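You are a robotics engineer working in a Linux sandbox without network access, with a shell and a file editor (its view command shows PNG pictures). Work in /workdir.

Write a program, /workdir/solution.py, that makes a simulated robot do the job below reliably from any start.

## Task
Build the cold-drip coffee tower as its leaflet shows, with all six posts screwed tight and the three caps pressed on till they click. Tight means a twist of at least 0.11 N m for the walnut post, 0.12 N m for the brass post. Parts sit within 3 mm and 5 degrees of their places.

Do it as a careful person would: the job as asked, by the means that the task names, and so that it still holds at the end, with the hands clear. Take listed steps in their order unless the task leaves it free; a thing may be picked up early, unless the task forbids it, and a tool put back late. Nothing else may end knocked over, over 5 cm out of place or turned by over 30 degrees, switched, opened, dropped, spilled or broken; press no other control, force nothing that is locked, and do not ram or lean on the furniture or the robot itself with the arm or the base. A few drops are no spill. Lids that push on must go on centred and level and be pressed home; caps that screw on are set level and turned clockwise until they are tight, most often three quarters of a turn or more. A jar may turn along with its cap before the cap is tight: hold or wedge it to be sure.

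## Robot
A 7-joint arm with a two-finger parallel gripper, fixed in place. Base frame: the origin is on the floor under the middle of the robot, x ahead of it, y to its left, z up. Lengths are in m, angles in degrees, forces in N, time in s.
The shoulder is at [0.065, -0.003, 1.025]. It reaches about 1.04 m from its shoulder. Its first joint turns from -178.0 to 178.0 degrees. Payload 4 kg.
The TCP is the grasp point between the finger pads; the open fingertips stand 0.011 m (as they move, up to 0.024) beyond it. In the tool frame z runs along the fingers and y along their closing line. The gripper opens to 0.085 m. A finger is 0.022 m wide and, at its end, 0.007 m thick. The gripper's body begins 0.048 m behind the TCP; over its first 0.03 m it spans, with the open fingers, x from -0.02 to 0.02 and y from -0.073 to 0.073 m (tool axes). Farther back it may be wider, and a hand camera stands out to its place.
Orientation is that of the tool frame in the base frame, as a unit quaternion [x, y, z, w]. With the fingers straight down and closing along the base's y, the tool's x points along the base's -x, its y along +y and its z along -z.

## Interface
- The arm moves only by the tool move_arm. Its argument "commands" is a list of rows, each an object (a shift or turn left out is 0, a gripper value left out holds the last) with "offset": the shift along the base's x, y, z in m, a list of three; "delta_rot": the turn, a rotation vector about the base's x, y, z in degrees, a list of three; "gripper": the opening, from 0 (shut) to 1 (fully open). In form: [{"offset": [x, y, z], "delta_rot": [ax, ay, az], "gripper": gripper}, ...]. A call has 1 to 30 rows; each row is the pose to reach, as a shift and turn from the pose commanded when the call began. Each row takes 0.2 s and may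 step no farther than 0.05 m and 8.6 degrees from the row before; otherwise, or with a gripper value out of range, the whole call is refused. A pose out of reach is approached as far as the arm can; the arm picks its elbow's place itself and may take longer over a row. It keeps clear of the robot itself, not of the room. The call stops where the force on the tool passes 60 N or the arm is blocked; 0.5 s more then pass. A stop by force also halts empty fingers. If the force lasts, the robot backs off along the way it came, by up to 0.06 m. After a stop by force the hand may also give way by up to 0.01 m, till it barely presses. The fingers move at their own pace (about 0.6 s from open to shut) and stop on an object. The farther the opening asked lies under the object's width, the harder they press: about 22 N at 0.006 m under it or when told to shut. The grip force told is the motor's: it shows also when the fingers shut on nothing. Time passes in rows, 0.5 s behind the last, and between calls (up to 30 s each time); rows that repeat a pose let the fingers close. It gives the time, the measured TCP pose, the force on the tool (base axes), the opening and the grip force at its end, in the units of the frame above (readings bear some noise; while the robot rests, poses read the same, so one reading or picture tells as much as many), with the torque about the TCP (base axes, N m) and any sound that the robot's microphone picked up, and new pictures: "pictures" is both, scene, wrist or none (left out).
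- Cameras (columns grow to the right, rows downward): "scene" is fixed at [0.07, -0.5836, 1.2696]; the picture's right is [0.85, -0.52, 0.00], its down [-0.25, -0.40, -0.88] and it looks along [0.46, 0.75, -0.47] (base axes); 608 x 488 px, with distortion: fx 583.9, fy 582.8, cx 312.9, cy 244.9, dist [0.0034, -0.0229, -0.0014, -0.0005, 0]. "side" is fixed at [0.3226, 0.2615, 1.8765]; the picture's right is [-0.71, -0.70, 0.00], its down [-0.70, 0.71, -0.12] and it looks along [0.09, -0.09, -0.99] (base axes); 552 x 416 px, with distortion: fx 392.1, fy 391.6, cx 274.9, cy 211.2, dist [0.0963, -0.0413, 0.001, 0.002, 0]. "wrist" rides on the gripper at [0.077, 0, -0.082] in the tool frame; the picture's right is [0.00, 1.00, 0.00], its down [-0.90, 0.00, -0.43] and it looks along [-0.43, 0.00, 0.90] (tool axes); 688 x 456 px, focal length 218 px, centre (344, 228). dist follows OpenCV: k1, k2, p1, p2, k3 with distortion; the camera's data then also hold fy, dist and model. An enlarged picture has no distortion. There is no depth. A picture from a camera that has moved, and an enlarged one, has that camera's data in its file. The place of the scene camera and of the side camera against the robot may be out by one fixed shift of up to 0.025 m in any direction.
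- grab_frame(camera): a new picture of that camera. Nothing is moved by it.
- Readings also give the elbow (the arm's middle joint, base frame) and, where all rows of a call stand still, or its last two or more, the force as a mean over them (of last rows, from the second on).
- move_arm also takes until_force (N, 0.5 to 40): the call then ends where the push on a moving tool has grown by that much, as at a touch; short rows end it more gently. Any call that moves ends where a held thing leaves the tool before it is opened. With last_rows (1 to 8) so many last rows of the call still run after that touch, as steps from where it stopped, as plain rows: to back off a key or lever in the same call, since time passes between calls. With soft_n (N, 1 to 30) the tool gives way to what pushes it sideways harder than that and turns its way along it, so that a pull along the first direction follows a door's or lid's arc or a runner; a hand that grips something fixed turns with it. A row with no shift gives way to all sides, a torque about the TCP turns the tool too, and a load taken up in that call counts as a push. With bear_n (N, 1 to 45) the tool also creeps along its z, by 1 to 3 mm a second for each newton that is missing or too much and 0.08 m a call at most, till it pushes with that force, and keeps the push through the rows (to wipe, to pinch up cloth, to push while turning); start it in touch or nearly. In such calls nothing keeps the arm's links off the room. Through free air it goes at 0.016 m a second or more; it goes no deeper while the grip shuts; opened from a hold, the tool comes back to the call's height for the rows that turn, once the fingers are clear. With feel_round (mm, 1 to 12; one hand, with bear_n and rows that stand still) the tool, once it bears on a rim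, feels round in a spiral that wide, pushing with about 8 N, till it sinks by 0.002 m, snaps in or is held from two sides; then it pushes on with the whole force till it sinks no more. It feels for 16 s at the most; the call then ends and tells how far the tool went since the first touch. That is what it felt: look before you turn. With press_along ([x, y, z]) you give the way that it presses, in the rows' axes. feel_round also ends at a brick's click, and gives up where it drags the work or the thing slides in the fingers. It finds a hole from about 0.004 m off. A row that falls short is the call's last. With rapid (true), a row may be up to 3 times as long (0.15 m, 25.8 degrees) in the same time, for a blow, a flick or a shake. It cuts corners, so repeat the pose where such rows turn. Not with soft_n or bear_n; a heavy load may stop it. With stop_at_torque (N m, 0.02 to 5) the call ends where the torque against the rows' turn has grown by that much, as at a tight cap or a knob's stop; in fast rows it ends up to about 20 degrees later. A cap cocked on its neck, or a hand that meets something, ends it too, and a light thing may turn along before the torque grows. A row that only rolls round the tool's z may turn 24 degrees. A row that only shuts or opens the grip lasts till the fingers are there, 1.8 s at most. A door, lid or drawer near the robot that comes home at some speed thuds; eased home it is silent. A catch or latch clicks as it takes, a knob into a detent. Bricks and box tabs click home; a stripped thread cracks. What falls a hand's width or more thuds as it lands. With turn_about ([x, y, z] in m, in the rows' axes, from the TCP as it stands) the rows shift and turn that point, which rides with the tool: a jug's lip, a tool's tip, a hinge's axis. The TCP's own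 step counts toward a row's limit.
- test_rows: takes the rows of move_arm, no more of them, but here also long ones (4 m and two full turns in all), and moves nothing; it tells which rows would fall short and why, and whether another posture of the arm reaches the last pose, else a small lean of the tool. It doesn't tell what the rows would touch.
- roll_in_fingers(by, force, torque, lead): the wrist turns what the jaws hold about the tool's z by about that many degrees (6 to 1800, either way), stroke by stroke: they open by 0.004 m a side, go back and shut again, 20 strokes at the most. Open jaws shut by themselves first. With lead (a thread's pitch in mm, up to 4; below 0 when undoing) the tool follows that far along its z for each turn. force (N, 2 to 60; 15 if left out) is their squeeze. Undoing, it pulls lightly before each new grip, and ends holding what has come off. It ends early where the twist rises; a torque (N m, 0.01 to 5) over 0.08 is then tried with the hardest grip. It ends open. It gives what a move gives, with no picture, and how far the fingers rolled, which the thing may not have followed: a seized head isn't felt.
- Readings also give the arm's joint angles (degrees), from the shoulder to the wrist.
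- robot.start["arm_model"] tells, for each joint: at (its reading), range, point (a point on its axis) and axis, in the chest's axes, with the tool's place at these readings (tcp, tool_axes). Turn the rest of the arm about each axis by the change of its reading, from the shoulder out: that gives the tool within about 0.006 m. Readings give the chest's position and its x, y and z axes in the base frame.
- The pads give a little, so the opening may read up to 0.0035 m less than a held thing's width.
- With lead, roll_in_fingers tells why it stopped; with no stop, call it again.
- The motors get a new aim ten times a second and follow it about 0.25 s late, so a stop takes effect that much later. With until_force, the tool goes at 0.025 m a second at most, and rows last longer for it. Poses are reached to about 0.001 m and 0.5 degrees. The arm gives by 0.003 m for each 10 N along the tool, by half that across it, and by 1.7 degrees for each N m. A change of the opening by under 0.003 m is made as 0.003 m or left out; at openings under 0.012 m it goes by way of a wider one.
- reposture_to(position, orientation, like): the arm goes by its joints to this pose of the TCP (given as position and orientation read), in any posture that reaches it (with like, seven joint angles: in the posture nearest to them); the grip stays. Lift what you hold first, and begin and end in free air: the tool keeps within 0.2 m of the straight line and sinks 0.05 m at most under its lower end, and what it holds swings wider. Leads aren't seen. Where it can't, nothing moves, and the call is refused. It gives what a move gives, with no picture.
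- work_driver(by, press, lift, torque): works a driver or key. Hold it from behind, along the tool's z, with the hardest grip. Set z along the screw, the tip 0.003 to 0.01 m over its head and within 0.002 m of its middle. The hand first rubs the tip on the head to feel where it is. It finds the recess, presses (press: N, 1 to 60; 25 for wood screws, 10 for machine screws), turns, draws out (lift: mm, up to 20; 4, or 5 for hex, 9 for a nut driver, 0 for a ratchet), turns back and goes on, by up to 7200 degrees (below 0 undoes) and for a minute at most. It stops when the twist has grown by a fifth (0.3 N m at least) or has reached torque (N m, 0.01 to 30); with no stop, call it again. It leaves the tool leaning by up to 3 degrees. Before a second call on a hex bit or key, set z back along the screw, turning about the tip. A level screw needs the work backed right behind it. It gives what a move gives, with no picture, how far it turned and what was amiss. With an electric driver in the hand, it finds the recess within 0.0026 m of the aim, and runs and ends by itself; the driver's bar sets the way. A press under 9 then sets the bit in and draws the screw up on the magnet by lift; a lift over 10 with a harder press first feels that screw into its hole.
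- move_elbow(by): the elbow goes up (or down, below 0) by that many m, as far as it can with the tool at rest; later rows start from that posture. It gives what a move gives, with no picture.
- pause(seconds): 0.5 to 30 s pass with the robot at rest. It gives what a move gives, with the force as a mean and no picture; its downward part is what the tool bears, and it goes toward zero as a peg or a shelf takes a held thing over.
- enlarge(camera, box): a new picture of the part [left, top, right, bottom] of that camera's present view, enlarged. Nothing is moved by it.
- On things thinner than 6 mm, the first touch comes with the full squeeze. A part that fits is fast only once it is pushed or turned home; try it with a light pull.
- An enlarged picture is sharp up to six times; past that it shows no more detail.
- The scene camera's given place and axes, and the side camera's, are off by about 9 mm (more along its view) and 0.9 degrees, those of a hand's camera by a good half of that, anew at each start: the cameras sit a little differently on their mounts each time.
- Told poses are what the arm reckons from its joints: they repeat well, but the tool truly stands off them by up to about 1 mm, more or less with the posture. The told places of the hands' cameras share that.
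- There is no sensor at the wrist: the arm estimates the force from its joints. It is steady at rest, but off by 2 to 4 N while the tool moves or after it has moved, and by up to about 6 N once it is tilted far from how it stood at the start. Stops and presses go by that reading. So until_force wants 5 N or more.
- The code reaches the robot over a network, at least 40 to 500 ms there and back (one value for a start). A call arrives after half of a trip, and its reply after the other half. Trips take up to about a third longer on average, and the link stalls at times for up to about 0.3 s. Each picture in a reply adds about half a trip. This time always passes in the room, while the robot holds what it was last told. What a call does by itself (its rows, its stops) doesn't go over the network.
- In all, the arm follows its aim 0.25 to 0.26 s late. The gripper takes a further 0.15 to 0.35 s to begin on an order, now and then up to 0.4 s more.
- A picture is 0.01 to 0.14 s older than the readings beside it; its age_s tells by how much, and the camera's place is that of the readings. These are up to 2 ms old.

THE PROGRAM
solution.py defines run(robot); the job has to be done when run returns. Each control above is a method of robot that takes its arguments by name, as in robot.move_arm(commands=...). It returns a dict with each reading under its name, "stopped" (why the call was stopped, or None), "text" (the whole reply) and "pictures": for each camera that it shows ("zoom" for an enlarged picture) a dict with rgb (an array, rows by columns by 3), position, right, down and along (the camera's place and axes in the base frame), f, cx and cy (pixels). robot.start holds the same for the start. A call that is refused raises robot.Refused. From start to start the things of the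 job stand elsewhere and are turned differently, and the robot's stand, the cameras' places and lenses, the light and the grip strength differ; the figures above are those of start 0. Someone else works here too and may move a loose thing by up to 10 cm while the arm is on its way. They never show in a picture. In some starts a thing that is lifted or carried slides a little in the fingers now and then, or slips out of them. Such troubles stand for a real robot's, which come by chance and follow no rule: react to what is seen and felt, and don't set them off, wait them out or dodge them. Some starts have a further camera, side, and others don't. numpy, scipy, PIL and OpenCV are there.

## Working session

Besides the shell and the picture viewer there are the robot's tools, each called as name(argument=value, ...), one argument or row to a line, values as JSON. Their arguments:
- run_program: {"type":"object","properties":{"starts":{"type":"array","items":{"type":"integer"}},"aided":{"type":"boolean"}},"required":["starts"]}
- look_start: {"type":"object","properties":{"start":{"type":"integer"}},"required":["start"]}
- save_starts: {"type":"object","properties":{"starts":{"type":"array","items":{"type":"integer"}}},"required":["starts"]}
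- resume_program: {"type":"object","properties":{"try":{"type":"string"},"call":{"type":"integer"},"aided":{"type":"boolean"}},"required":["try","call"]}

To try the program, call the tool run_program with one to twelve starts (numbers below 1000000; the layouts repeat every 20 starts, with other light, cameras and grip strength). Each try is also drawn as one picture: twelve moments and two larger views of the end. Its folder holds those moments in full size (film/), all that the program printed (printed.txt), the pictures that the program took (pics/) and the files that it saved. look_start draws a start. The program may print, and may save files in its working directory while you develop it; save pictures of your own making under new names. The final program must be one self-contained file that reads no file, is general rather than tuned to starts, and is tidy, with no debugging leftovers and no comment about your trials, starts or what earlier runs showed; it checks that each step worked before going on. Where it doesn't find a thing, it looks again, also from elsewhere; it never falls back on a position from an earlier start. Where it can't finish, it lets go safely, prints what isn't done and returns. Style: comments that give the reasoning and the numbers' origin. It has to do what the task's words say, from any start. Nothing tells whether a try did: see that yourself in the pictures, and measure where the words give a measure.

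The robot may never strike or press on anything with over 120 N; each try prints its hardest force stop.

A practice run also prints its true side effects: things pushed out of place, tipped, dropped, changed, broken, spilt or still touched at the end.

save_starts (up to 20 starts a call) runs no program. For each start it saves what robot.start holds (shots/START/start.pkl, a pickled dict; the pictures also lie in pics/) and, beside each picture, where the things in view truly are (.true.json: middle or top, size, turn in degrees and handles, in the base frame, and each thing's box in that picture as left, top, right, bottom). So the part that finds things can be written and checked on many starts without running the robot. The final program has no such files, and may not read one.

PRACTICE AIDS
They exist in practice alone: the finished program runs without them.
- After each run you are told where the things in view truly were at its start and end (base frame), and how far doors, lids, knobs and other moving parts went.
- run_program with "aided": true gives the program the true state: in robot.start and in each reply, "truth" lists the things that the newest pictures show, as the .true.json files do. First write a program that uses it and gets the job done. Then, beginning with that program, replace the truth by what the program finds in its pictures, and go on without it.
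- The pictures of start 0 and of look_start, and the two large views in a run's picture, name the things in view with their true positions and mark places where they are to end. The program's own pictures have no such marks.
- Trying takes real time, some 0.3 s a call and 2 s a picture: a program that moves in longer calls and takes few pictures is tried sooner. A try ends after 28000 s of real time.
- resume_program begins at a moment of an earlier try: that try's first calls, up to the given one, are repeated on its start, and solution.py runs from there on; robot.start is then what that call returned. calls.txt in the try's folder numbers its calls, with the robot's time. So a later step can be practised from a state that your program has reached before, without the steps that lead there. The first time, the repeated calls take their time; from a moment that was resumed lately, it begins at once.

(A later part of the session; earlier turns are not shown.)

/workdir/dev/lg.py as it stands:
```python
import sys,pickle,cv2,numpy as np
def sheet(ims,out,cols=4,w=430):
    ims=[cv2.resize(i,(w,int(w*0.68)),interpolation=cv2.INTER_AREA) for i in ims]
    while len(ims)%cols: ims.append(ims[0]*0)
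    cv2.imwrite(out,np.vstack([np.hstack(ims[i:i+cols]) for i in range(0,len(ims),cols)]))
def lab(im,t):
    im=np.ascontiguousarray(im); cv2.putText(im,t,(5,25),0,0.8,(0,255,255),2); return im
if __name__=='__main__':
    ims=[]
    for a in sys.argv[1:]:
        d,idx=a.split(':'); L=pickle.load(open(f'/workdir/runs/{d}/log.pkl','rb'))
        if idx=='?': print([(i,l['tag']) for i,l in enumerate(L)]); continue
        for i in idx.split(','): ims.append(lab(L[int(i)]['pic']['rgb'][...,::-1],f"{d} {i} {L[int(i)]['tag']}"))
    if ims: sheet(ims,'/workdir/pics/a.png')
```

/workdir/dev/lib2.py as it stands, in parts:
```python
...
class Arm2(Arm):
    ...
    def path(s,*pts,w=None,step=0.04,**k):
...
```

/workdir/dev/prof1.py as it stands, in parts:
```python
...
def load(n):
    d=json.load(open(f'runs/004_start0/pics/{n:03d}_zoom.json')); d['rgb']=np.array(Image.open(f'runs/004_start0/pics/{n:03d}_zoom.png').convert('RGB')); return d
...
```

run_program(
  starts=[21,22,23,26,28,30,32,33,35,36,37,39],
  aided=true,
)

```text
start 21: the program ran to its end; ended at 63 s after 34 calls; force stops 0; side effects: none; picture: runs/008_start21/film.png
truly, at the start (base frame, m): tower base middle [0.57, 0.25, 0.767], turned -90.0 degrees; ring shelf middle [0.518, 0.06, 0.771], turned -90.0 degrees; ring shelf middle [0.69, 0.06, 0.771], turned -90.0 degrees; blue-banded beaker middle [0.618, 0.681, 0.785], turned 13.0 degrees; beaker lid middle [0.49, -0.063, 0.766], turned -90.0 degrees; steel filter cup middle [0.635, 0.395, 0.793], turned -90.0 degrees; drip screen middle [0.58, -0.063, 0.799], turned -90.0 degrees; amber water jar middle [0.635, 0.47, 0.805], turned -90.0 degrees; jar lid middle [0.675, -0.063, 0.774], turned -90.0 degrees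; walnut post middle [0.465, 0.565, 0.823], turned -90.0 degrees; brass post middle [0.53, 0.565, 0.819], turned -90.0 degrees; post cap middle [0.719, 0.228, 0.76], turned 79.0 degrees; walnut post middle [0.465, 0.505, 0.823], turned -90.0 degrees; brass post middle [0.53, 0.505, 0.819], turned -90.0 degrees; post cap middle [0.515, 0.39, 0.768], turned 0.0 degrees; walnut post middle [0.465, 0.445, 0.823], turned -90.0 degrees
truly, at the end (base frame, m): tower base middle [0.57, 0.25, 0.767], turned -90.0 degrees; ring shelf middle [0.518, 0.06, 0.771], turned -90.0 degrees; ring shelf middle [0.69, 0.06, 0.771], turned -90.0 degrees; blue-banded beaker middle [0.618, 0.681, 0.785], turned 13.0 degrees; beaker lid middle [0.49, -0.063, 0.766], turned -90.0 degrees; steel filter cup middle [0.635, 0.395, 0.793], turned -90.0 degrees; drip screen middle [0.58, -0.063, 0.799], turned -90.0 degrees; amber water jar middle [0.635, 0.47, 0.805], turned -90.0 degrees; jar lid middle [0.675, -0.063, 0.774], turned -90.0 degrees; walnut post middle [0.465, 0.565, 0.823], turned -90.0 degrees; brass post middle [0.53, 0.565, 0.819], turned -90.0 degrees; post cap middle [0.719, 0.228, 0.76], turned 79.0 degrees; walnut post middle [0.465, 0.505, 0.823], turned -90.0 degrees; brass post middle [0.53, 0.505, 0.819], turned -90.0 degrees; post cap middle [0.515, 0.39, 0.768], turned 0.0 degrees; walnut post middle [0.465, 0.445, 0.823], turned -90.0 degrees
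16 62.1

start 22: the program ran to its end; ended at 61 s after 34 calls; force stops 0; side effects: none; picture: runs/008_start22/film.png
truly, at the start (base frame, m): tower base middle [0.57, 0.2, 0.767], turned -90.0 degrees; ring shelf middle [0.518, 0.01, 0.771], turned -90.0 degrees; ring shelf middle [0.69, 0.01, 0.771], turned -90.0 degrees; blue-banded beaker middle [0.654, 0.632, 0.785], turned -22.0 degrees; beaker lid middle [0.49, -0.113, 0.766], turned -90.0 degrees; steel filter cup middle [0.635, 0.345, 0.793], turned -90.0 degrees; drip screen middle [0.58, -0.113, 0.799], turned -90.0 degrees; amber water jar middle [0.635, 0.42, 0.805], turned -90.0 degrees; jar lid middle [0.675, -0.113, 0.774], turned -90.0 degrees; walnut post middle [0.465, 0.515, 0.823], turned -90.0 degrees; brass post middle [0.53, 0.515, 0.819], turned -90.0 degrees; post cap middle [0.438, 0.241, 0.76], turned 114.0 degrees; walnut post middle [0.465, 0.455, 0.823], turned -90.0 degrees; brass post middle [0.53, 0.455, 0.819], turned -90.0 degrees; post cap middle [0.522, 0.312, 0.768], turned 55.0 degrees; walnut post middle [0.465, 0.395, 0.823], turned -90.0 degrees
truly, at the end (base frame, m): tower base middle [0.57, 0.2, 0.767], turned -90.0 degrees; ring shelf middle [0.518, 0.01, 0.771], turned -90.0 degrees; ring shelf middle [0.69, 0.01, 0.771], turned -90.0 degrees; blue-banded beaker middle [0.654, 0.632, 0.785], turned -22.0 degrees; beaker lid middle [0.49, -0.113, 0.766], turned -90.0 degrees; steel filter cup middle [0.635, 0.345, 0.793], turned -90.0 degrees; drip screen middle [0.58, -0.113, 0.799], turned -90.0 degrees; amber water jar middle [0.635, 0.42, 0.805], turned -90.0 degrees; jar lid middle [0.675, -0.113, 0.774], turned -90.0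 degrees; walnut post middle [0.465, 0.515, 0.823], turned -90.0 degrees; brass post middle [0.53, 0.515, 0.819], turned -90.0 degrees; post cap middle [0.438, 0.241, 0.76], turned 114.0 degrees; walnut post middle [0.465, 0.455, 0.823], turned -90.0 degrees; brass post middle [0.53, 0.455, 0.819], turned -90.0 degrees; post cap middle [0.522, 0.312, 0.768], turned 55.0 degrees; walnut post middle [0.465, 0.395, 0.823], turned -90.0 degrees
16 60.4

start 23: the program ran to its end; ended at 53 s after 34 calls; force stops 0; side effects: none; picture: runs/008_start23/film.png
truly, at the start (base frame, m): tower base middle [0.62, 0.2, 0.767], turned -90.0 degrees; ring shelf middle [0.568, 0.01, 0.771], turned -90.0 degrees; ring shelf middle [0.74, 0.01, 0.771], turned -90.0 degrees; blue-banded beaker middle [0.685, 0.505, 0.793], turned -90.0 degrees; beaker lid middle [0.54, -0.113, 0.766], turned -90.0 degrees; steel filter cup middle [0.685, 0.345, 0.793], turned -90.0 degrees; drip screen middle [0.63, -0.113, 0.799], turned -90.0 degrees; amber water jar middle [0.685, 0.42, 0.805], turned -90.0 degrees; jar lid middle [0.725, -0.113, 0.774], turned -90.0 degrees; walnut post middle [0.515, 0.515, 0.823], turned -90.0 degrees; brass post middle [0.58, 0.515, 0.819], turned -90.0 degrees; post cap middle [0.491, 0.315, 0.768], turned 106.0 degrees; walnut post middle [0.515, 0.455, 0.823], turned -90.0 degrees; brass post middle [0.58, 0.455, 0.819], turned -90.0 degrees; post cap middle [0.569, 0.327, 0.768], turned 119.0 degrees; walnut post middle [0.515, 0.395, 0.823], turned -90.0 degrees
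truly, at the end (base frame, m): tower base middle [0.62, 0.2, 0.767], turned -90.0 degrees; ring shelf middle [0.568, 0.01, 0.771], turned -90.0 degrees; ring shelf middle [0.74, 0.01, 0.771], turned -90.0 degrees; blue-banded beaker middle [0.685, 0.505, 0.793], turned -90.0 degrees; beaker lid middle [0.54, -0.113, 0.766], turned -90.0 degrees; steel filter cup middle [0.685, 0.345, 0.793], turned -90.0 degrees; drip screen middle [0.63, -0.113, 0.799], turned -90.0 degrees; amber water jar middle [0.685, 0.42, 0.805], turned -90.0 degrees; jar lid middle [0.725, -0.113, 0.774], turned -90.0 degrees; walnut post middle [0.515, 0.515, 0.823], turned -90.0 degrees; brass post middle [0.58, 0.515, 0.819], turned -90.0 degrees; post cap middle [0.491, 0.315, 0.768], turned 106.0 degrees; walnut post middle [0.515, 0.455, 0.823], turned -90.0 degrees; brass post middle [0.58, 0.455, 0.819], turned -90.0 degrees; post cap middle [0.569, 0.327, 0.768], turned 119.0 degrees; walnut post middle [0.515, 0.395, 0.823], turned -90.0 degrees
16 53.0

start 26: the program ran to its end; ended at 53 s after 34 calls; force stops 0; side effects: none; picture: runs/008_start26/film.png
truly, at the start (base frame, m): tower base middle [0.57, 0.2, 0.767], turned -90.0 degrees; ring shelf middle [0.536, 0.011, 0.771], turned -90.0 degrees; ring shelf middle [0.708, 0.011, 0.771], turned -90.0 degrees; blue-banded beaker middle [0.766, 0.256, 0.785], turned 116.0 degrees; beaker lid middle [0.508, -0.112, 0.766], turned -90.0 degrees; steel filter cup middle [0.635, 0.345, 0.793], turned -90.0 degrees; drip screen middle [0.598, -0.112, 0.799], turned -90.0 degrees; amber water jar middle [0.635, 0.42, 0.805], turned -90.0 degrees; jar lid middle [0.693, -0.112, 0.774], turned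 -90.0 degrees; walnut post middle [0.465, 0.515, 0.823], turned -90.0 degrees; brass post middle [0.53, 0.515, 0.819], turned -90.0 degrees; post cap middle [0.443, 0.269, 0.76], turned -39.0 degrees; walnut post middle [0.465, 0.455, 0.823], turned -90.0 degrees; brass post middle [0.53, 0.455, 0.819], turned -90.0 degrees; post cap middle [0.515, 0.34, 0.768], turned 0.0 degrees; walnut post middle [0.465, 0.395, 0.823], turned -90.0 degrees
truly, at the end (base frame, m): tower base middle [0.57, 0.2, 0.767], turned -90.0 degrees; ring shelf middle [0.536, 0.011, 0.771], turned -90.0 degrees; ring shelf middle [0.708, 0.011, 0.771], turned -90.0 degrees; blue-banded beaker middle [0.766, 0.256, 0.785], turned 116.0 degrees; beaker lid middle [0.508, -0.112, 0.766], turned -90.0 degrees; steel filter cup middle [0.635, 0.345, 0.793], turned -90.0 degrees; drip screen middle [0.598, -0.112, 0.799], turned -90.0 degrees; amber water jar middle [0.635, 0.42, 0.805], turned -90.0 degrees; jar lid middle [0.693, -0.112, 0.774], turned -90.0 degrees; walnut post middle [0.465, 0.515, 0.823], turned -90.0 degrees; brass post middle [0.53, 0.515, 0.819], turned -90.0 degrees; post cap middle [0.443, 0.269, 0.76], turned -39.0 degrees; walnut post middle [0.465, 0.455, 0.823], turned -90.0 degrees; brass post middle [0.53, 0.455, 0.819], turned -90.0 degrees; post cap middle [0.515, 0.34, 0.768], turned 0.0 degrees; walnut post middle [0.465, 0.395, 0.823], turned -90.0 degrees
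16 52.3

start 28: the program ran to its end; ended at 46 s after 34 calls; force stops 0; side effects: none; picture: runs/008_start28/film.png
truly, at the start (base frame, m): tower base middle [0.57, 0.1, 0.767], turned -90.0 degrees; ring shelf middle [0.518, -0.09, 0.771], turned -90.0 degrees; ring shelf middle [0.69, -0.09, 0.771], turned -90.0 degrees; blue-banded beaker middle [0.605, 0.475, 0.79], turned 103.0 degrees; beaker lid middle [0.49, -0.213, 0.766], turned -90.0 degrees; steel filter cup middle [0.635, 0.245, 0.793], turned -90.0 degrees; drip screen middle [0.58, -0.213, 0.799], turned -90.0 degrees; amber water jar middle [0.635, 0.32, 0.805], turned -90.0 degrees; jar lid middle [0.761, 0.086, 0.766], turned 157.0 degrees; walnut post middle [0.465, 0.415, 0.823], turned -90.0 degrees; brass post middle [0.53, 0.415, 0.819], turned -90.0 degrees; post cap middle [0.723, 0.239, 0.76], turned -137.0 degrees; walnut post middle [0.465, 0.355, 0.823], turned -90.0 degrees; brass post middle [0.53, 0.355, 0.819], turned -90.0 degrees; post cap middle [0.515, 0.228, 0.768], turned 84.0 degrees; walnut post middle [0.465, 0.295, 0.823], turned -90.0 degrees
truly, at the end (base frame, m): tower base middle [0.57, 0.1, 0.767], turned -90.0 degrees; ring shelf middle [0.518, -0.09, 0.771], turned -90.0 degrees; ring shelf middle [0.69, -0.09, 0.771], turned -90.0 degrees; blue-banded beaker middle [0.605, 0.475, 0.79], turned 103.0 degrees; beaker lid middle [0.49, -0.213, 0.766], turned -90.0 degrees; steel filter cup middle [0.635, 0.245, 0.793], turned -90.0 degrees; drip screen middle [0.58, -0.213, 0.799], turned -90.0 degrees; amber water jar middle [0.635, 0.32, 0.805], turned -90.0 degrees; jar lid middle [0.761, 0.086, 0.766], turned 157.0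 degrees; walnut post middle [0.465, 0.415, 0.823], turned -90.0 degrees; brass post middle [0.53, 0.415, 0.819], turned -90.0 degrees; post cap middle [0.723, 0.239, 0.76], turned -137.0 degrees; walnut post middle [0.465, 0.355, 0.823], turned -90.0 degrees; brass post middle [0.53, 0.355, 0.819], turned -90.0 degrees; post cap middle [0.515, 0.228, 0.768], turned 84.0 degrees; walnut post middle [0.465, 0.295, 0.823], turned -90.0 degrees
16 45.9

start 30: the program ran to its end; ended at 53 s after 34 calls; force stops 0; side effects: none; picture: runs/008_start30/film.png
truly, at the start (base frame, m): tower base middle [0.62, 0.1, 0.767], turned -90.0 degrees; ring shelf middle [0.568, -0.09, 0.771], turned -90.0 degrees; ring shelf middle [0.74, -0.09, 0.771], turned -90.0 degrees; blue-banded beaker middle [0.838, 0.413, 0.785], turned -169.0 degrees; beaker lid middle [0.54, -0.213, 0.766], turned -90.0 degrees; steel filter cup middle [0.685, 0.245, 0.793], turned -90.0 degrees; drip screen middle [0.63, -0.213, 0.799], turned -90.0 degrees; amber water jar middle [0.685, 0.32, 0.805], turned -90.0 degrees; jar lid middle [0.725, -0.213, 0.774], turned -90.0 degrees; walnut post middle [0.515, 0.415, 0.823], turned -90.0 degrees; brass post middle [0.58, 0.415, 0.819], turned -90.0 degrees; post cap middle [0.74, 0.068, 0.76], turned 144.0 degrees; walnut post middle [0.515, 0.355, 0.823], turned -90.0 degrees; brass post middle [0.58, 0.355, 0.819], turned -90.0 degrees; post cap middle [0.565, 0.24, 0.768], turned 0.0 degrees; walnut post middle [0.515, 0.295, 0.823], turned -90.0 degrees
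truly, at the end (base frame, m): tower base middle [0.62, 0.1, 0.767], turned -90.0 degrees; ring shelf middle [0.568, -0.09, 0.771], turned -90.0 degrees; ring shelf middle [0.74, -0.09, 0.771], turned -90.0 degrees; blue-banded beaker middle [0.838, 0.413, 0.785], turned -169.0 degrees; beaker lid middle [0.54, -0.213, 0.766], turned -90.0 degrees; steel filter cup middle [0.685, 0.245, 0.793], turned -90.0 degrees; drip screen middle [0.63, -0.213, 0.799], turned -90.0 degrees; amber water jar middle [0.685, 0.32, 0.805], turned -90.0 degrees; jar lid middle [0.725, -0.213, 0.774], turned -90.0 degrees; walnut post middle [0.515, 0.415, 0.823], turned -90.0 degrees; brass post middle [0.58, 0.415, 0.819], turned -90.0 degrees; post cap middle [0.74, 0.068, 0.76], turned 144.0 degrees; walnut post middle [0.515, 0.355, 0.823], turned -90.0 degrees; brass post middle [0.58, 0.355, 0.819], turned -90.0 degrees; post cap middle [0.565, 0.24, 0.768], turned 0.0 degrees; walnut post middle [0.515, 0.295, 0.823], turned -90.0 degrees
16 52.2

start 32: the program ran to its end; ended at 54 s after 34 calls; force stops 0; side effects: none; picture: runs/008_start32/film.png
truly, at the start (base frame, m): tower base middle [0.52, 0.1, 0.767], turned -90.0 degrees; ring shelf middle [0.468, -0.09, 0.771], turned -90.0 degrees; ring shelf middle [0.64, -0.09, 0.771], turned -90.0 degrees; blue-banded beaker middle [0.721, 0.325, 0.785], turned 86.0 degrees; beaker lid middle [0.44, -0.213, 0.766], turned -90.0 degrees; steel filter cup middle [0.585, 0.245, 0.793], turned -90.0 degrees; drip screen middle [0.53, -0.213, 0.799], turned -90.0 degrees; amber water jar middle [0.585, 0.32, 0.805], turned -90.0 degrees; jar lid middle [0.625, -0.213, 0.774], turned -90.0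 degrees; walnut post middle [0.415, 0.415, 0.823], turned -90.0 degrees; brass post middle [0.48, 0.415, 0.819], turned -90.0 degrees; post cap middle [0.658, 0.278, 0.759], turned -80.0 degrees; walnut post middle [0.415, 0.355, 0.823], turned -90.0 degrees; brass post middle [0.48, 0.355, 0.819], turned -90.0 degrees; post cap middle [0.461, 0.227, 0.768], turned -123.0 degrees; walnut post middle [0.415, 0.295, 0.823], turned -90.0 degrees
truly, at the end (base frame, m): tower base middle [0.52, 0.1, 0.767], turned -90.0 degrees; ring shelf middle [0.468, -0.09, 0.771], turned -90.0 degrees; ring shelf middle [0.64, -0.09, 0.771], turned -90.0 degrees; blue-banded beaker middle [0.721, 0.325, 0.785], turned 86.0 degrees; beaker lid middle [0.44, -0.213, 0.766], turned -90.0 degrees; steel filter cup middle [0.585, 0.245, 0.793], turned -90.0 degrees; drip screen middle [0.53, -0.213, 0.799], turned -90.0 degrees; amber water jar middle [0.585, 0.32, 0.805], turned -90.0 degrees; jar lid middle [0.625, -0.213, 0.774], turned -90.0 degrees; walnut post middle [0.415, 0.415, 0.823], turned -90.0 degrees; brass post middle [0.48, 0.415, 0.819], turned -90.0 degrees; post cap middle [0.658, 0.278, 0.759], turned -80.0 degrees; walnut post middle [0.415, 0.355, 0.823], turned -90.0 degrees; brass post middle [0.48, 0.355, 0.819], turned -90.0 degrees; post cap middle [0.461, 0.227, 0.768], turned -123.0 degrees; walnut post middle [0.415, 0.295, 0.823], turned -90.0 degrees
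16 54.0

start 33: the program ran to its end; ended at 52 s after 34 calls; force stops 0; side effects: none; picture: runs/008_start33/film.png
truly, at the start (base frame, m): tower base middle [0.52, 0.25, 0.767], turned -90.0 degrees; ring shelf middle [0.468, 0.06, 0.771], turned -90.0 degrees; ring shelf middle [0.64, 0.06, 0.771], turned -90.0 degrees; blue-banded beaker middle [0.618, 0.661, 0.785], turned -57.0 degrees; beaker lid middle [0.44, -0.063, 0.766], turned -90.0 degrees; steel filter cup middle [0.585, 0.395, 0.793], turned -90.0 degrees; drip screen middle [0.53, -0.063, 0.799], turned -90.0 degrees; amber water jar middle [0.585, 0.47, 0.805], turned -90.0 degrees; jar lid middle [0.401, -0.152, 0.766], turned -114.0 degrees; walnut post middle [0.415, 0.565, 0.823], turned -90.0 degrees; brass post middle [0.48, 0.565, 0.819], turned -90.0 degrees; post cap middle [0.688, 0.258, 0.76], turned -9.0 degrees; walnut post middle [0.415, 0.505, 0.823], turned -90.0 degrees; brass post middle [0.48, 0.505, 0.819], turned -90.0 degrees; post cap middle [0.465, 0.39, 0.768], turned 0.0 degrees; walnut post middle [0.415, 0.445, 0.823], turned -90.0 degrees
truly, at the end (base frame, m): tower base middle [0.52, 0.25, 0.767], turned -90.0 degrees; ring shelf middle [0.468, 0.06, 0.771], turned -90.0 degrees; ring shelf middle [0.64, 0.06, 0.771], turned -90.0 degrees; blue-banded beaker middle [0.618, 0.661, 0.785], turned -57.0 degrees; beaker lid middle [0.44, -0.063, 0.766], turned -90.0 degrees; steel filter cup middle [0.585, 0.395, 0.793], turned -90.0 degrees; drip screen middle [0.53, -0.063, 0.799], turned -90.0 degrees; amber water jar middle [0.585, 0.47, 0.805], turned -90.0 degrees; jar lid middle [0.401, -0.152, 0.766], turned -114.0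 degrees; walnut post middle [0.415, 0.565, 0.823], turned -90.0 degrees; brass post middle [0.48, 0.565, 0.819], turned -90.0 degrees; post cap middle [0.688, 0.258, 0.76], turned -9.0 degrees; walnut post middle [0.415, 0.505, 0.823], turned -90.0 degrees; brass post middle [0.48, 0.505, 0.819], turned -90.0 degrees; post cap middle [0.465, 0.39, 0.768], turned 0.0 degrees; walnut post middle [0.415, 0.445, 0.823], turned -90.0 degrees
16 51.5

start 35: the program ran to its end; ended at 49 s after 34 calls; force stops 0; side effects: none; picture: runs/008_start35/film.png
truly, at the start (base frame, m): tower base middle [0.62, 0.15, 0.767], turned -90.0 degrees; ring shelf middle [0.568, -0.04, 0.771], turned -90.0 degrees; ring shelf middle [0.74, -0.04, 0.771], turned -90.0 degrees; blue-banded beaker middle [0.824, 0.294, 0.785], turned 9.0 degrees; beaker lid middle [0.54, -0.163, 0.766], turned -90.0 degrees; steel filter cup middle [0.685, 0.295, 0.793], turned -90.0 degrees; drip screen middle [0.63, -0.163, 0.799], turned -90.0 degrees; amber water jar middle [0.685, 0.37, 0.805], turned -90.0 degrees; jar lid middle [0.725, -0.163, 0.774], turned -90.0 degrees; walnut post middle [0.515, 0.465, 0.823], turned -90.0 degrees; brass post middle [0.58, 0.465, 0.819], turned -90.0 degrees; post cap middle [0.761, 0.346, 0.76], turned -45.0 degrees; walnut post middle [0.515, 0.405, 0.823], turned -90.0 degrees; brass post middle [0.58, 0.405, 0.819], turned -90.0 degrees; post cap middle [0.565, 0.29, 0.768], turned 0.0 degrees; walnut post middle [0.515, 0.345, 0.823], turned -90.0 degrees
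truly, at the end (base frame, m): tower base middle [0.62, 0.15, 0.767], turned -90.0 degrees; ring shelf middle [0.568, -0.04, 0.771], turned -90.0 degrees; ring shelf middle [0.74, -0.04, 0.771], turned -90.0 degrees; blue-banded beaker middle [0.824, 0.294, 0.785], turned 9.0 degrees; beaker lid middle [0.54, -0.163, 0.766], turned -90.0 degrees; steel filter cup middle [0.685, 0.295, 0.793], turned -90.0 degrees; drip screen middle [0.63, -0.163, 0.799], turned -90.0 degrees; amber water jar middle [0.685, 0.37, 0.805], turned -90.0 degrees; jar lid middle [0.725, -0.163, 0.774], turned -90.0 degrees; walnut post middle [0.515, 0.465, 0.823], turned -90.0 degrees; brass post middle [0.58, 0.465, 0.819], turned -90.0 degrees; post cap middle [0.761, 0.346, 0.76], turned -45.0 degrees; walnut post middle [0.515, 0.405, 0.823], turned -90.0 degrees; brass post middle [0.58, 0.405, 0.819], turned -90.0 degrees; post cap middle [0.565, 0.29, 0.768], turned 0.0 degrees; walnut post middle [0.515, 0.345, 0.823], turned -90.0 degrees
16 48.4

start 36: the program ran to its end; ended at 51 s after 34 calls; force stops 0; side effects: none; picture: runs/008_start36/film.png
truly, at the start (base frame, m): tower base middle [0.52, 0.25, 0.767], turned -90.0 degrees; ring shelf middle [0.468, 0.06, 0.771], turned -90.0 degrees; ring shelf middle [0.64, 0.06, 0.771], turned -90.0 degrees; blue-banded beaker middle [0.604, 0.675, 0.785], turned -179.0 degrees; beaker lid middle [0.44, -0.063, 0.766], turned -90.0 degrees; steel filter cup middle [0.585, 0.395, 0.793], turned -90.0 degrees; drip screen middle [0.53, -0.063, 0.799], turned -90.0 degrees; amber water jar middle [0.585, 0.47, 0.805], turned -90.0 degrees; jar lid middle [0.395, -0.171, 0.766], turned 45.0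 degrees; walnut post middle [0.415, 0.565, 0.823], turned -90.0 degrees; brass post middle [0.48, 0.565, 0.819], turned -90.0 degrees; post cap middle [0.377, 0.293, 0.76], turned 136.0 degrees; walnut post middle [0.415, 0.505, 0.823], turned -90.0 degrees; brass post middle [0.48, 0.505, 0.819], turned -90.0 degrees; post cap middle [0.465, 0.39, 0.768], turned 0.0 degrees; walnut post middle [0.415, 0.445, 0.823], turned -90.0 degrees
truly, at the end (base frame, m): tower base middle [0.52, 0.25, 0.767], turned -90.0 degrees; ring shelf middle [0.468, 0.06, 0.771], turned -90.0 degrees; ring shelf middle [0.64, 0.06, 0.771], turned -90.0 degrees; blue-banded beaker middle [0.604, 0.675, 0.785], turned -179.0 degrees; beaker lid middle [0.44, -0.063, 0.766], turned -90.0 degrees; steel filter cup middle [0.585, 0.395, 0.793], turned -90.0 degrees; drip screen middle [0.53, -0.063, 0.799], turned -90.0 degrees; amber water jar middle [0.585, 0.47, 0.805], turned -90.0 degrees; jar lid middle [0.395, -0.171, 0.766], turned 45.0 degrees; walnut post middle [0.415, 0.565, 0.823], turned -90.0 degrees; brass post middle [0.48, 0.565, 0.819], turned -90.0 degrees; post cap middle [0.377, 0.293, 0.76], turned 136.0 degrees; walnut post middle [0.415, 0.505, 0.823], turned -90.0 degrees; brass post middle [0.48, 0.505, 0.819], turned -90.0 degrees; post cap middle [0.465, 0.39, 0.768], turned 0.0 degrees; walnut post middle [0.415, 0.445, 0.823], turned -90.0 degrees
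16 50.4

start 37: the program ran to its end; ended at 55 s after 34 calls; force stops 0; side effects: none; picture: runs/008_start37/film.png
truly, at the start (base frame, m): tower base middle [0.62, 0.15, 0.767], turned -90.0 degrees; ring shelf middle [0.568, -0.04, 0.771], turned -90.0 degrees; ring shelf middle [0.74, -0.04, 0.771], turned -90.0 degrees; blue-banded beaker middle [0.619, 0.554, 0.785], turned -3.0 degrees; beaker lid middle [0.54, -0.163, 0.766], turned -90.0 degrees; steel filter cup middle [0.685, 0.295, 0.793], turned -90.0 degrees; drip screen middle [0.63, -0.163, 0.799], turned -90.0 degrees; amber water jar middle [0.685, 0.37, 0.805], turned -90.0 degrees; jar lid middle [0.509, -0.253, 0.766], turned 75.0 degrees; walnut post middle [0.515, 0.465, 0.823], turned -90.0 degrees; brass post middle [0.58, 0.465, 0.819], turned -90.0 degrees; post cap middle [0.504, 0.085, 0.76], turned 10.0 degrees; walnut post middle [0.515, 0.405, 0.823], turned -90.0 degrees; brass post middle [0.58, 0.405, 0.819], turned -90.0 degrees; post cap middle [0.565, 0.29, 0.768], turned 0.0 degrees; walnut post middle [0.515, 0.345, 0.823], turned -90.0 degrees
truly, at the end (base frame, m): tower base middle [0.62, 0.15, 0.767], turned -90.0 degrees; ring shelf middle [0.568, -0.04, 0.771], turned -90.0 degrees; ring shelf middle [0.74, -0.04, 0.771], turned -90.0 degrees; blue-banded beaker middle [0.619, 0.554, 0.785], turned -3.0 degrees; beaker lid middle [0.54, -0.163, 0.766], turned -90.0 degrees; steel filter cup middle [0.685, 0.295, 0.793], turned -90.0 degrees; drip screen middle [0.63, -0.163, 0.799], turned -90.0 degrees; amber water jar middle [0.685, 0.37, 0.805], turned -90.0 degrees; jar lid middle [0.509, -0.253, 0.766], turned 75.0 degrees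; walnut post middle [0.515, 0.465, 0.823], turned -90.0 degrees; brass post middle [0.58, 0.465, 0.819], turned -90.0 degrees; post cap middle [0.504, 0.085, 0.76], turned 10.0 degrees; walnut post middle [0.515, 0.405, 0.823], turned -90.0 degrees; brass post middle [0.58, 0.405, 0.819], turned -90.0 degrees; post cap middle [0.565, 0.29, 0.768], turned 0.0 degrees; walnut post middle [0.515, 0.345, 0.823], turned -90.0 degrees
16 54.4

start 39: the program ran to its end; ended at 47 s after 34 calls; force stops 0; side effects: none; picture: runs/008_start39/film.png
truly, at the start (base frame, m): tower base middle [0.57, 0.1, 0.767], turned -90.0 degrees; ring shelf middle [0.518, -0.09, 0.771], turned -90.0 degrees; ring shelf middle [0.69, -0.09, 0.771], turned -90.0 degrees; blue-banded beaker middle [0.722, 0.37, 0.788], turned 155.0 degrees; beaker lid middle [0.49, -0.213, 0.766], turned -90.0 degrees; steel filter cup middle [0.635, 0.245, 0.793], turned -90.0 degrees; drip screen middle [0.58, -0.213, 0.799], turned -90.0 degrees; amber water jar middle [0.635, 0.32, 0.805], turned -90.0 degrees; jar lid middle [0.675, -0.213, 0.774], turned -90.0 degrees; walnut post middle [0.465, 0.415, 0.823], turned -90.0 degrees; brass post middle [0.53, 0.415, 0.819], turned -90.0 degrees; post cap middle [0.75, 0.164, 0.76], turned 162.0 degrees; walnut post middle [0.465, 0.355, 0.823], turned -90.0 degrees; brass post middle [0.53, 0.355, 0.819], turned -90.0 degrees; post cap middle [0.515, 0.24, 0.768], turned 0.0 degrees; walnut post middle [0.465, 0.295, 0.823], turned -90.0 degrees
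truly, at the end (base frame, m): tower base middle [0.57, 0.1, 0.767], turned -90.0 degrees; ring shelf middle [0.518, -0.09, 0.771], turned -90.0 degrees; ring shelf middle [0.69, -0.09, 0.771], turned -90.0 degrees; blue-banded beaker middle [0.722, 0.37, 0.788], turned 155.0 degrees; beaker lid middle [0.49, -0.213, 0.766], turned -90.0 degrees; steel filter cup middle [0.635, 0.245, 0.793], turned -90.0 degrees; drip screen middle [0.58, -0.213, 0.799], turned -90.0 degrees; amber water jar middle [0.635, 0.32, 0.805], turned -90.0 degrees; jar lid middle [0.675, -0.213, 0.774], turned -90.0 degrees; walnut post middle [0.465, 0.415, 0.823], turned -90.0 degrees; brass post middle [0.53, 0.415, 0.819], turned -90.0 degrees; post cap middle [0.75, 0.164, 0.76], turned 162.0 degrees; walnut post middle [0.465, 0.355, 0.823], turned -90.0 degrees; brass post middle [0.53, 0.355, 0.819], turned -90.0 degrees; post cap middle [0.515, 0.24, 0.768], turned 0.0 degrees; walnut post middle [0.465, 0.295, 0.823], turned -90.0 degrees
16 46.6
```

```bash
cd /workdir
python3 - <<'E'
import sys,glob; sys.path.insert(0,'dev')
from lg import *
ims=[]
for d in sorted(glob.glob('runs/008_*')):
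    L=pickle.load(open(d+'/log.pkl','rb')); ims.append(lab(L[6]['pic']['rgb'][...,::-1],d[-2:]))
sheet(ims,'pics/a.png',4,480)
E
```

```text
(no output)
```

View /workdir/pics/a.png

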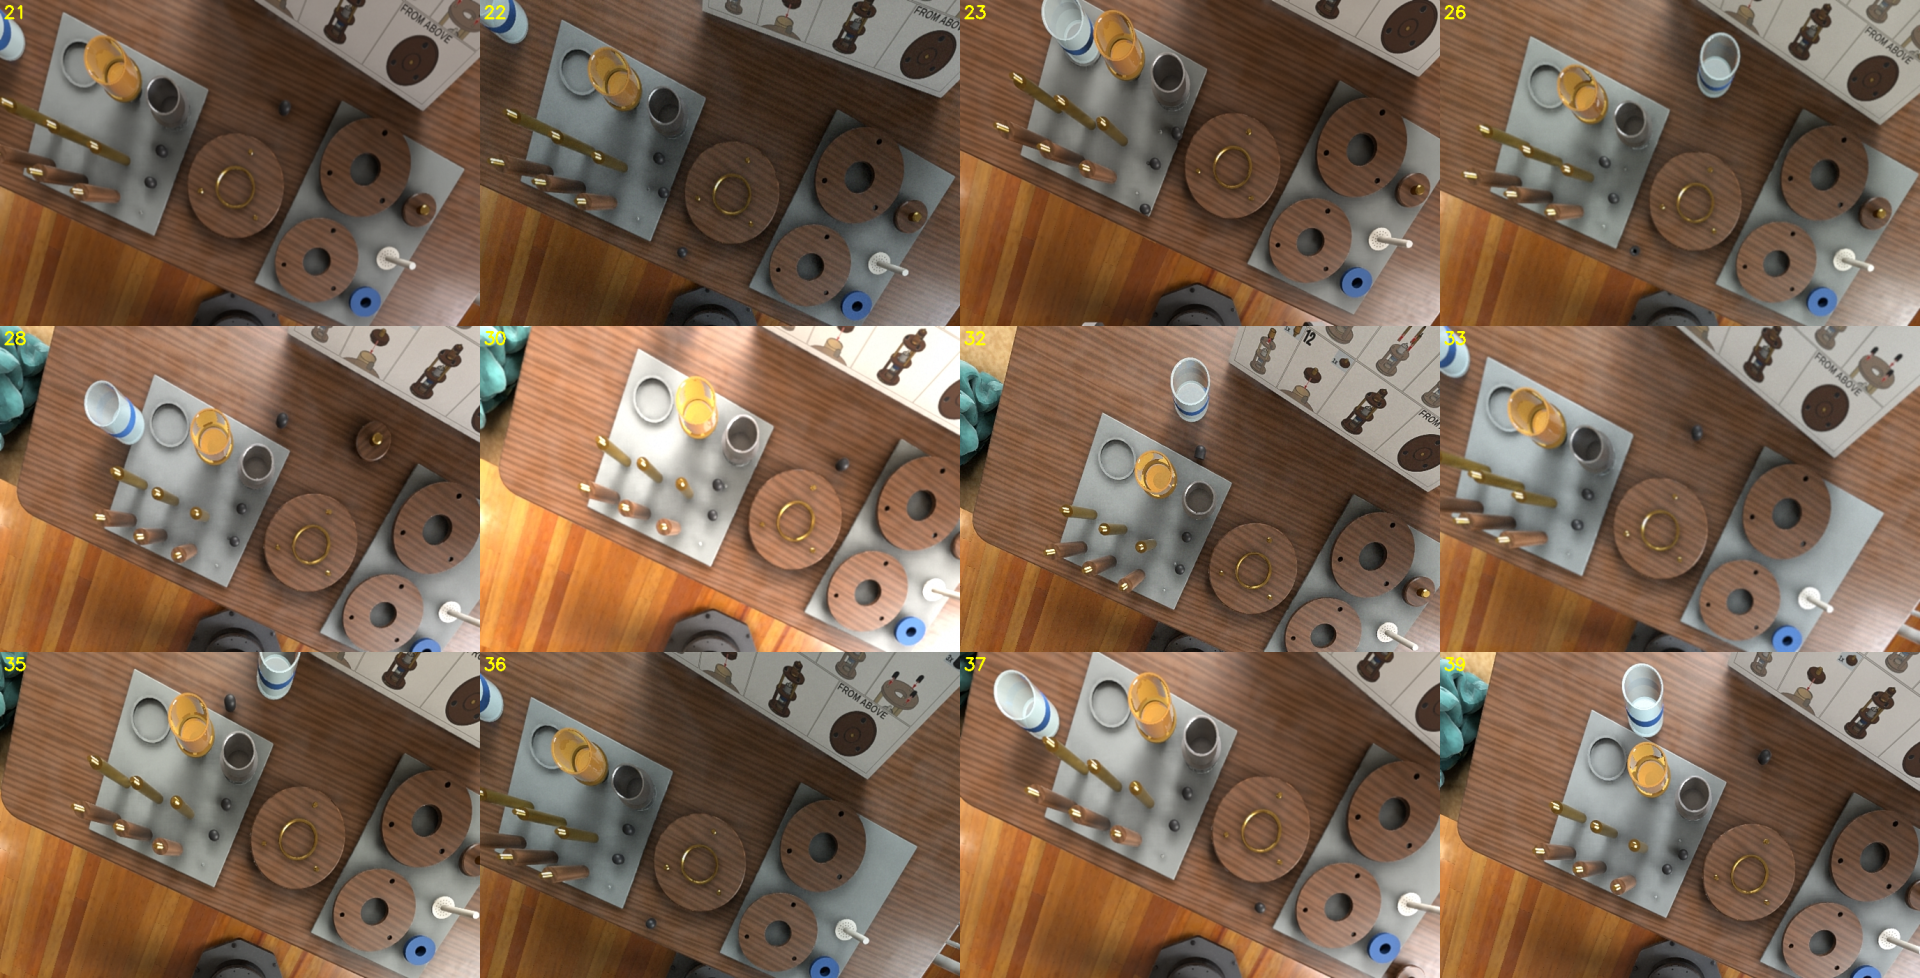

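```bash
cd /workdir; python3 - <<'E'
import sys,glob; sys.path.insert(0,'dev')
from lg import *
ims=[]
for s,k,n in ((26,'cap',0),(32,'cap',1),(30,'cap',0),(22,'cap',1),(22,'base',0),(30,'base',0),(28,'beaker',0),(28,'jar lid',0)):
    L=[l for l in pickle.load(open(f'runs/008_start{s}/log.pkl','rb')) if l['tag'].startswith('near') and k in l['tag']]
    ims.append(lab(L[n]['pic']['rgb'][...,::-1],str(s)))
sheet(ims,'pics/a.png',4,480)
E
```

```text
(no output)
```

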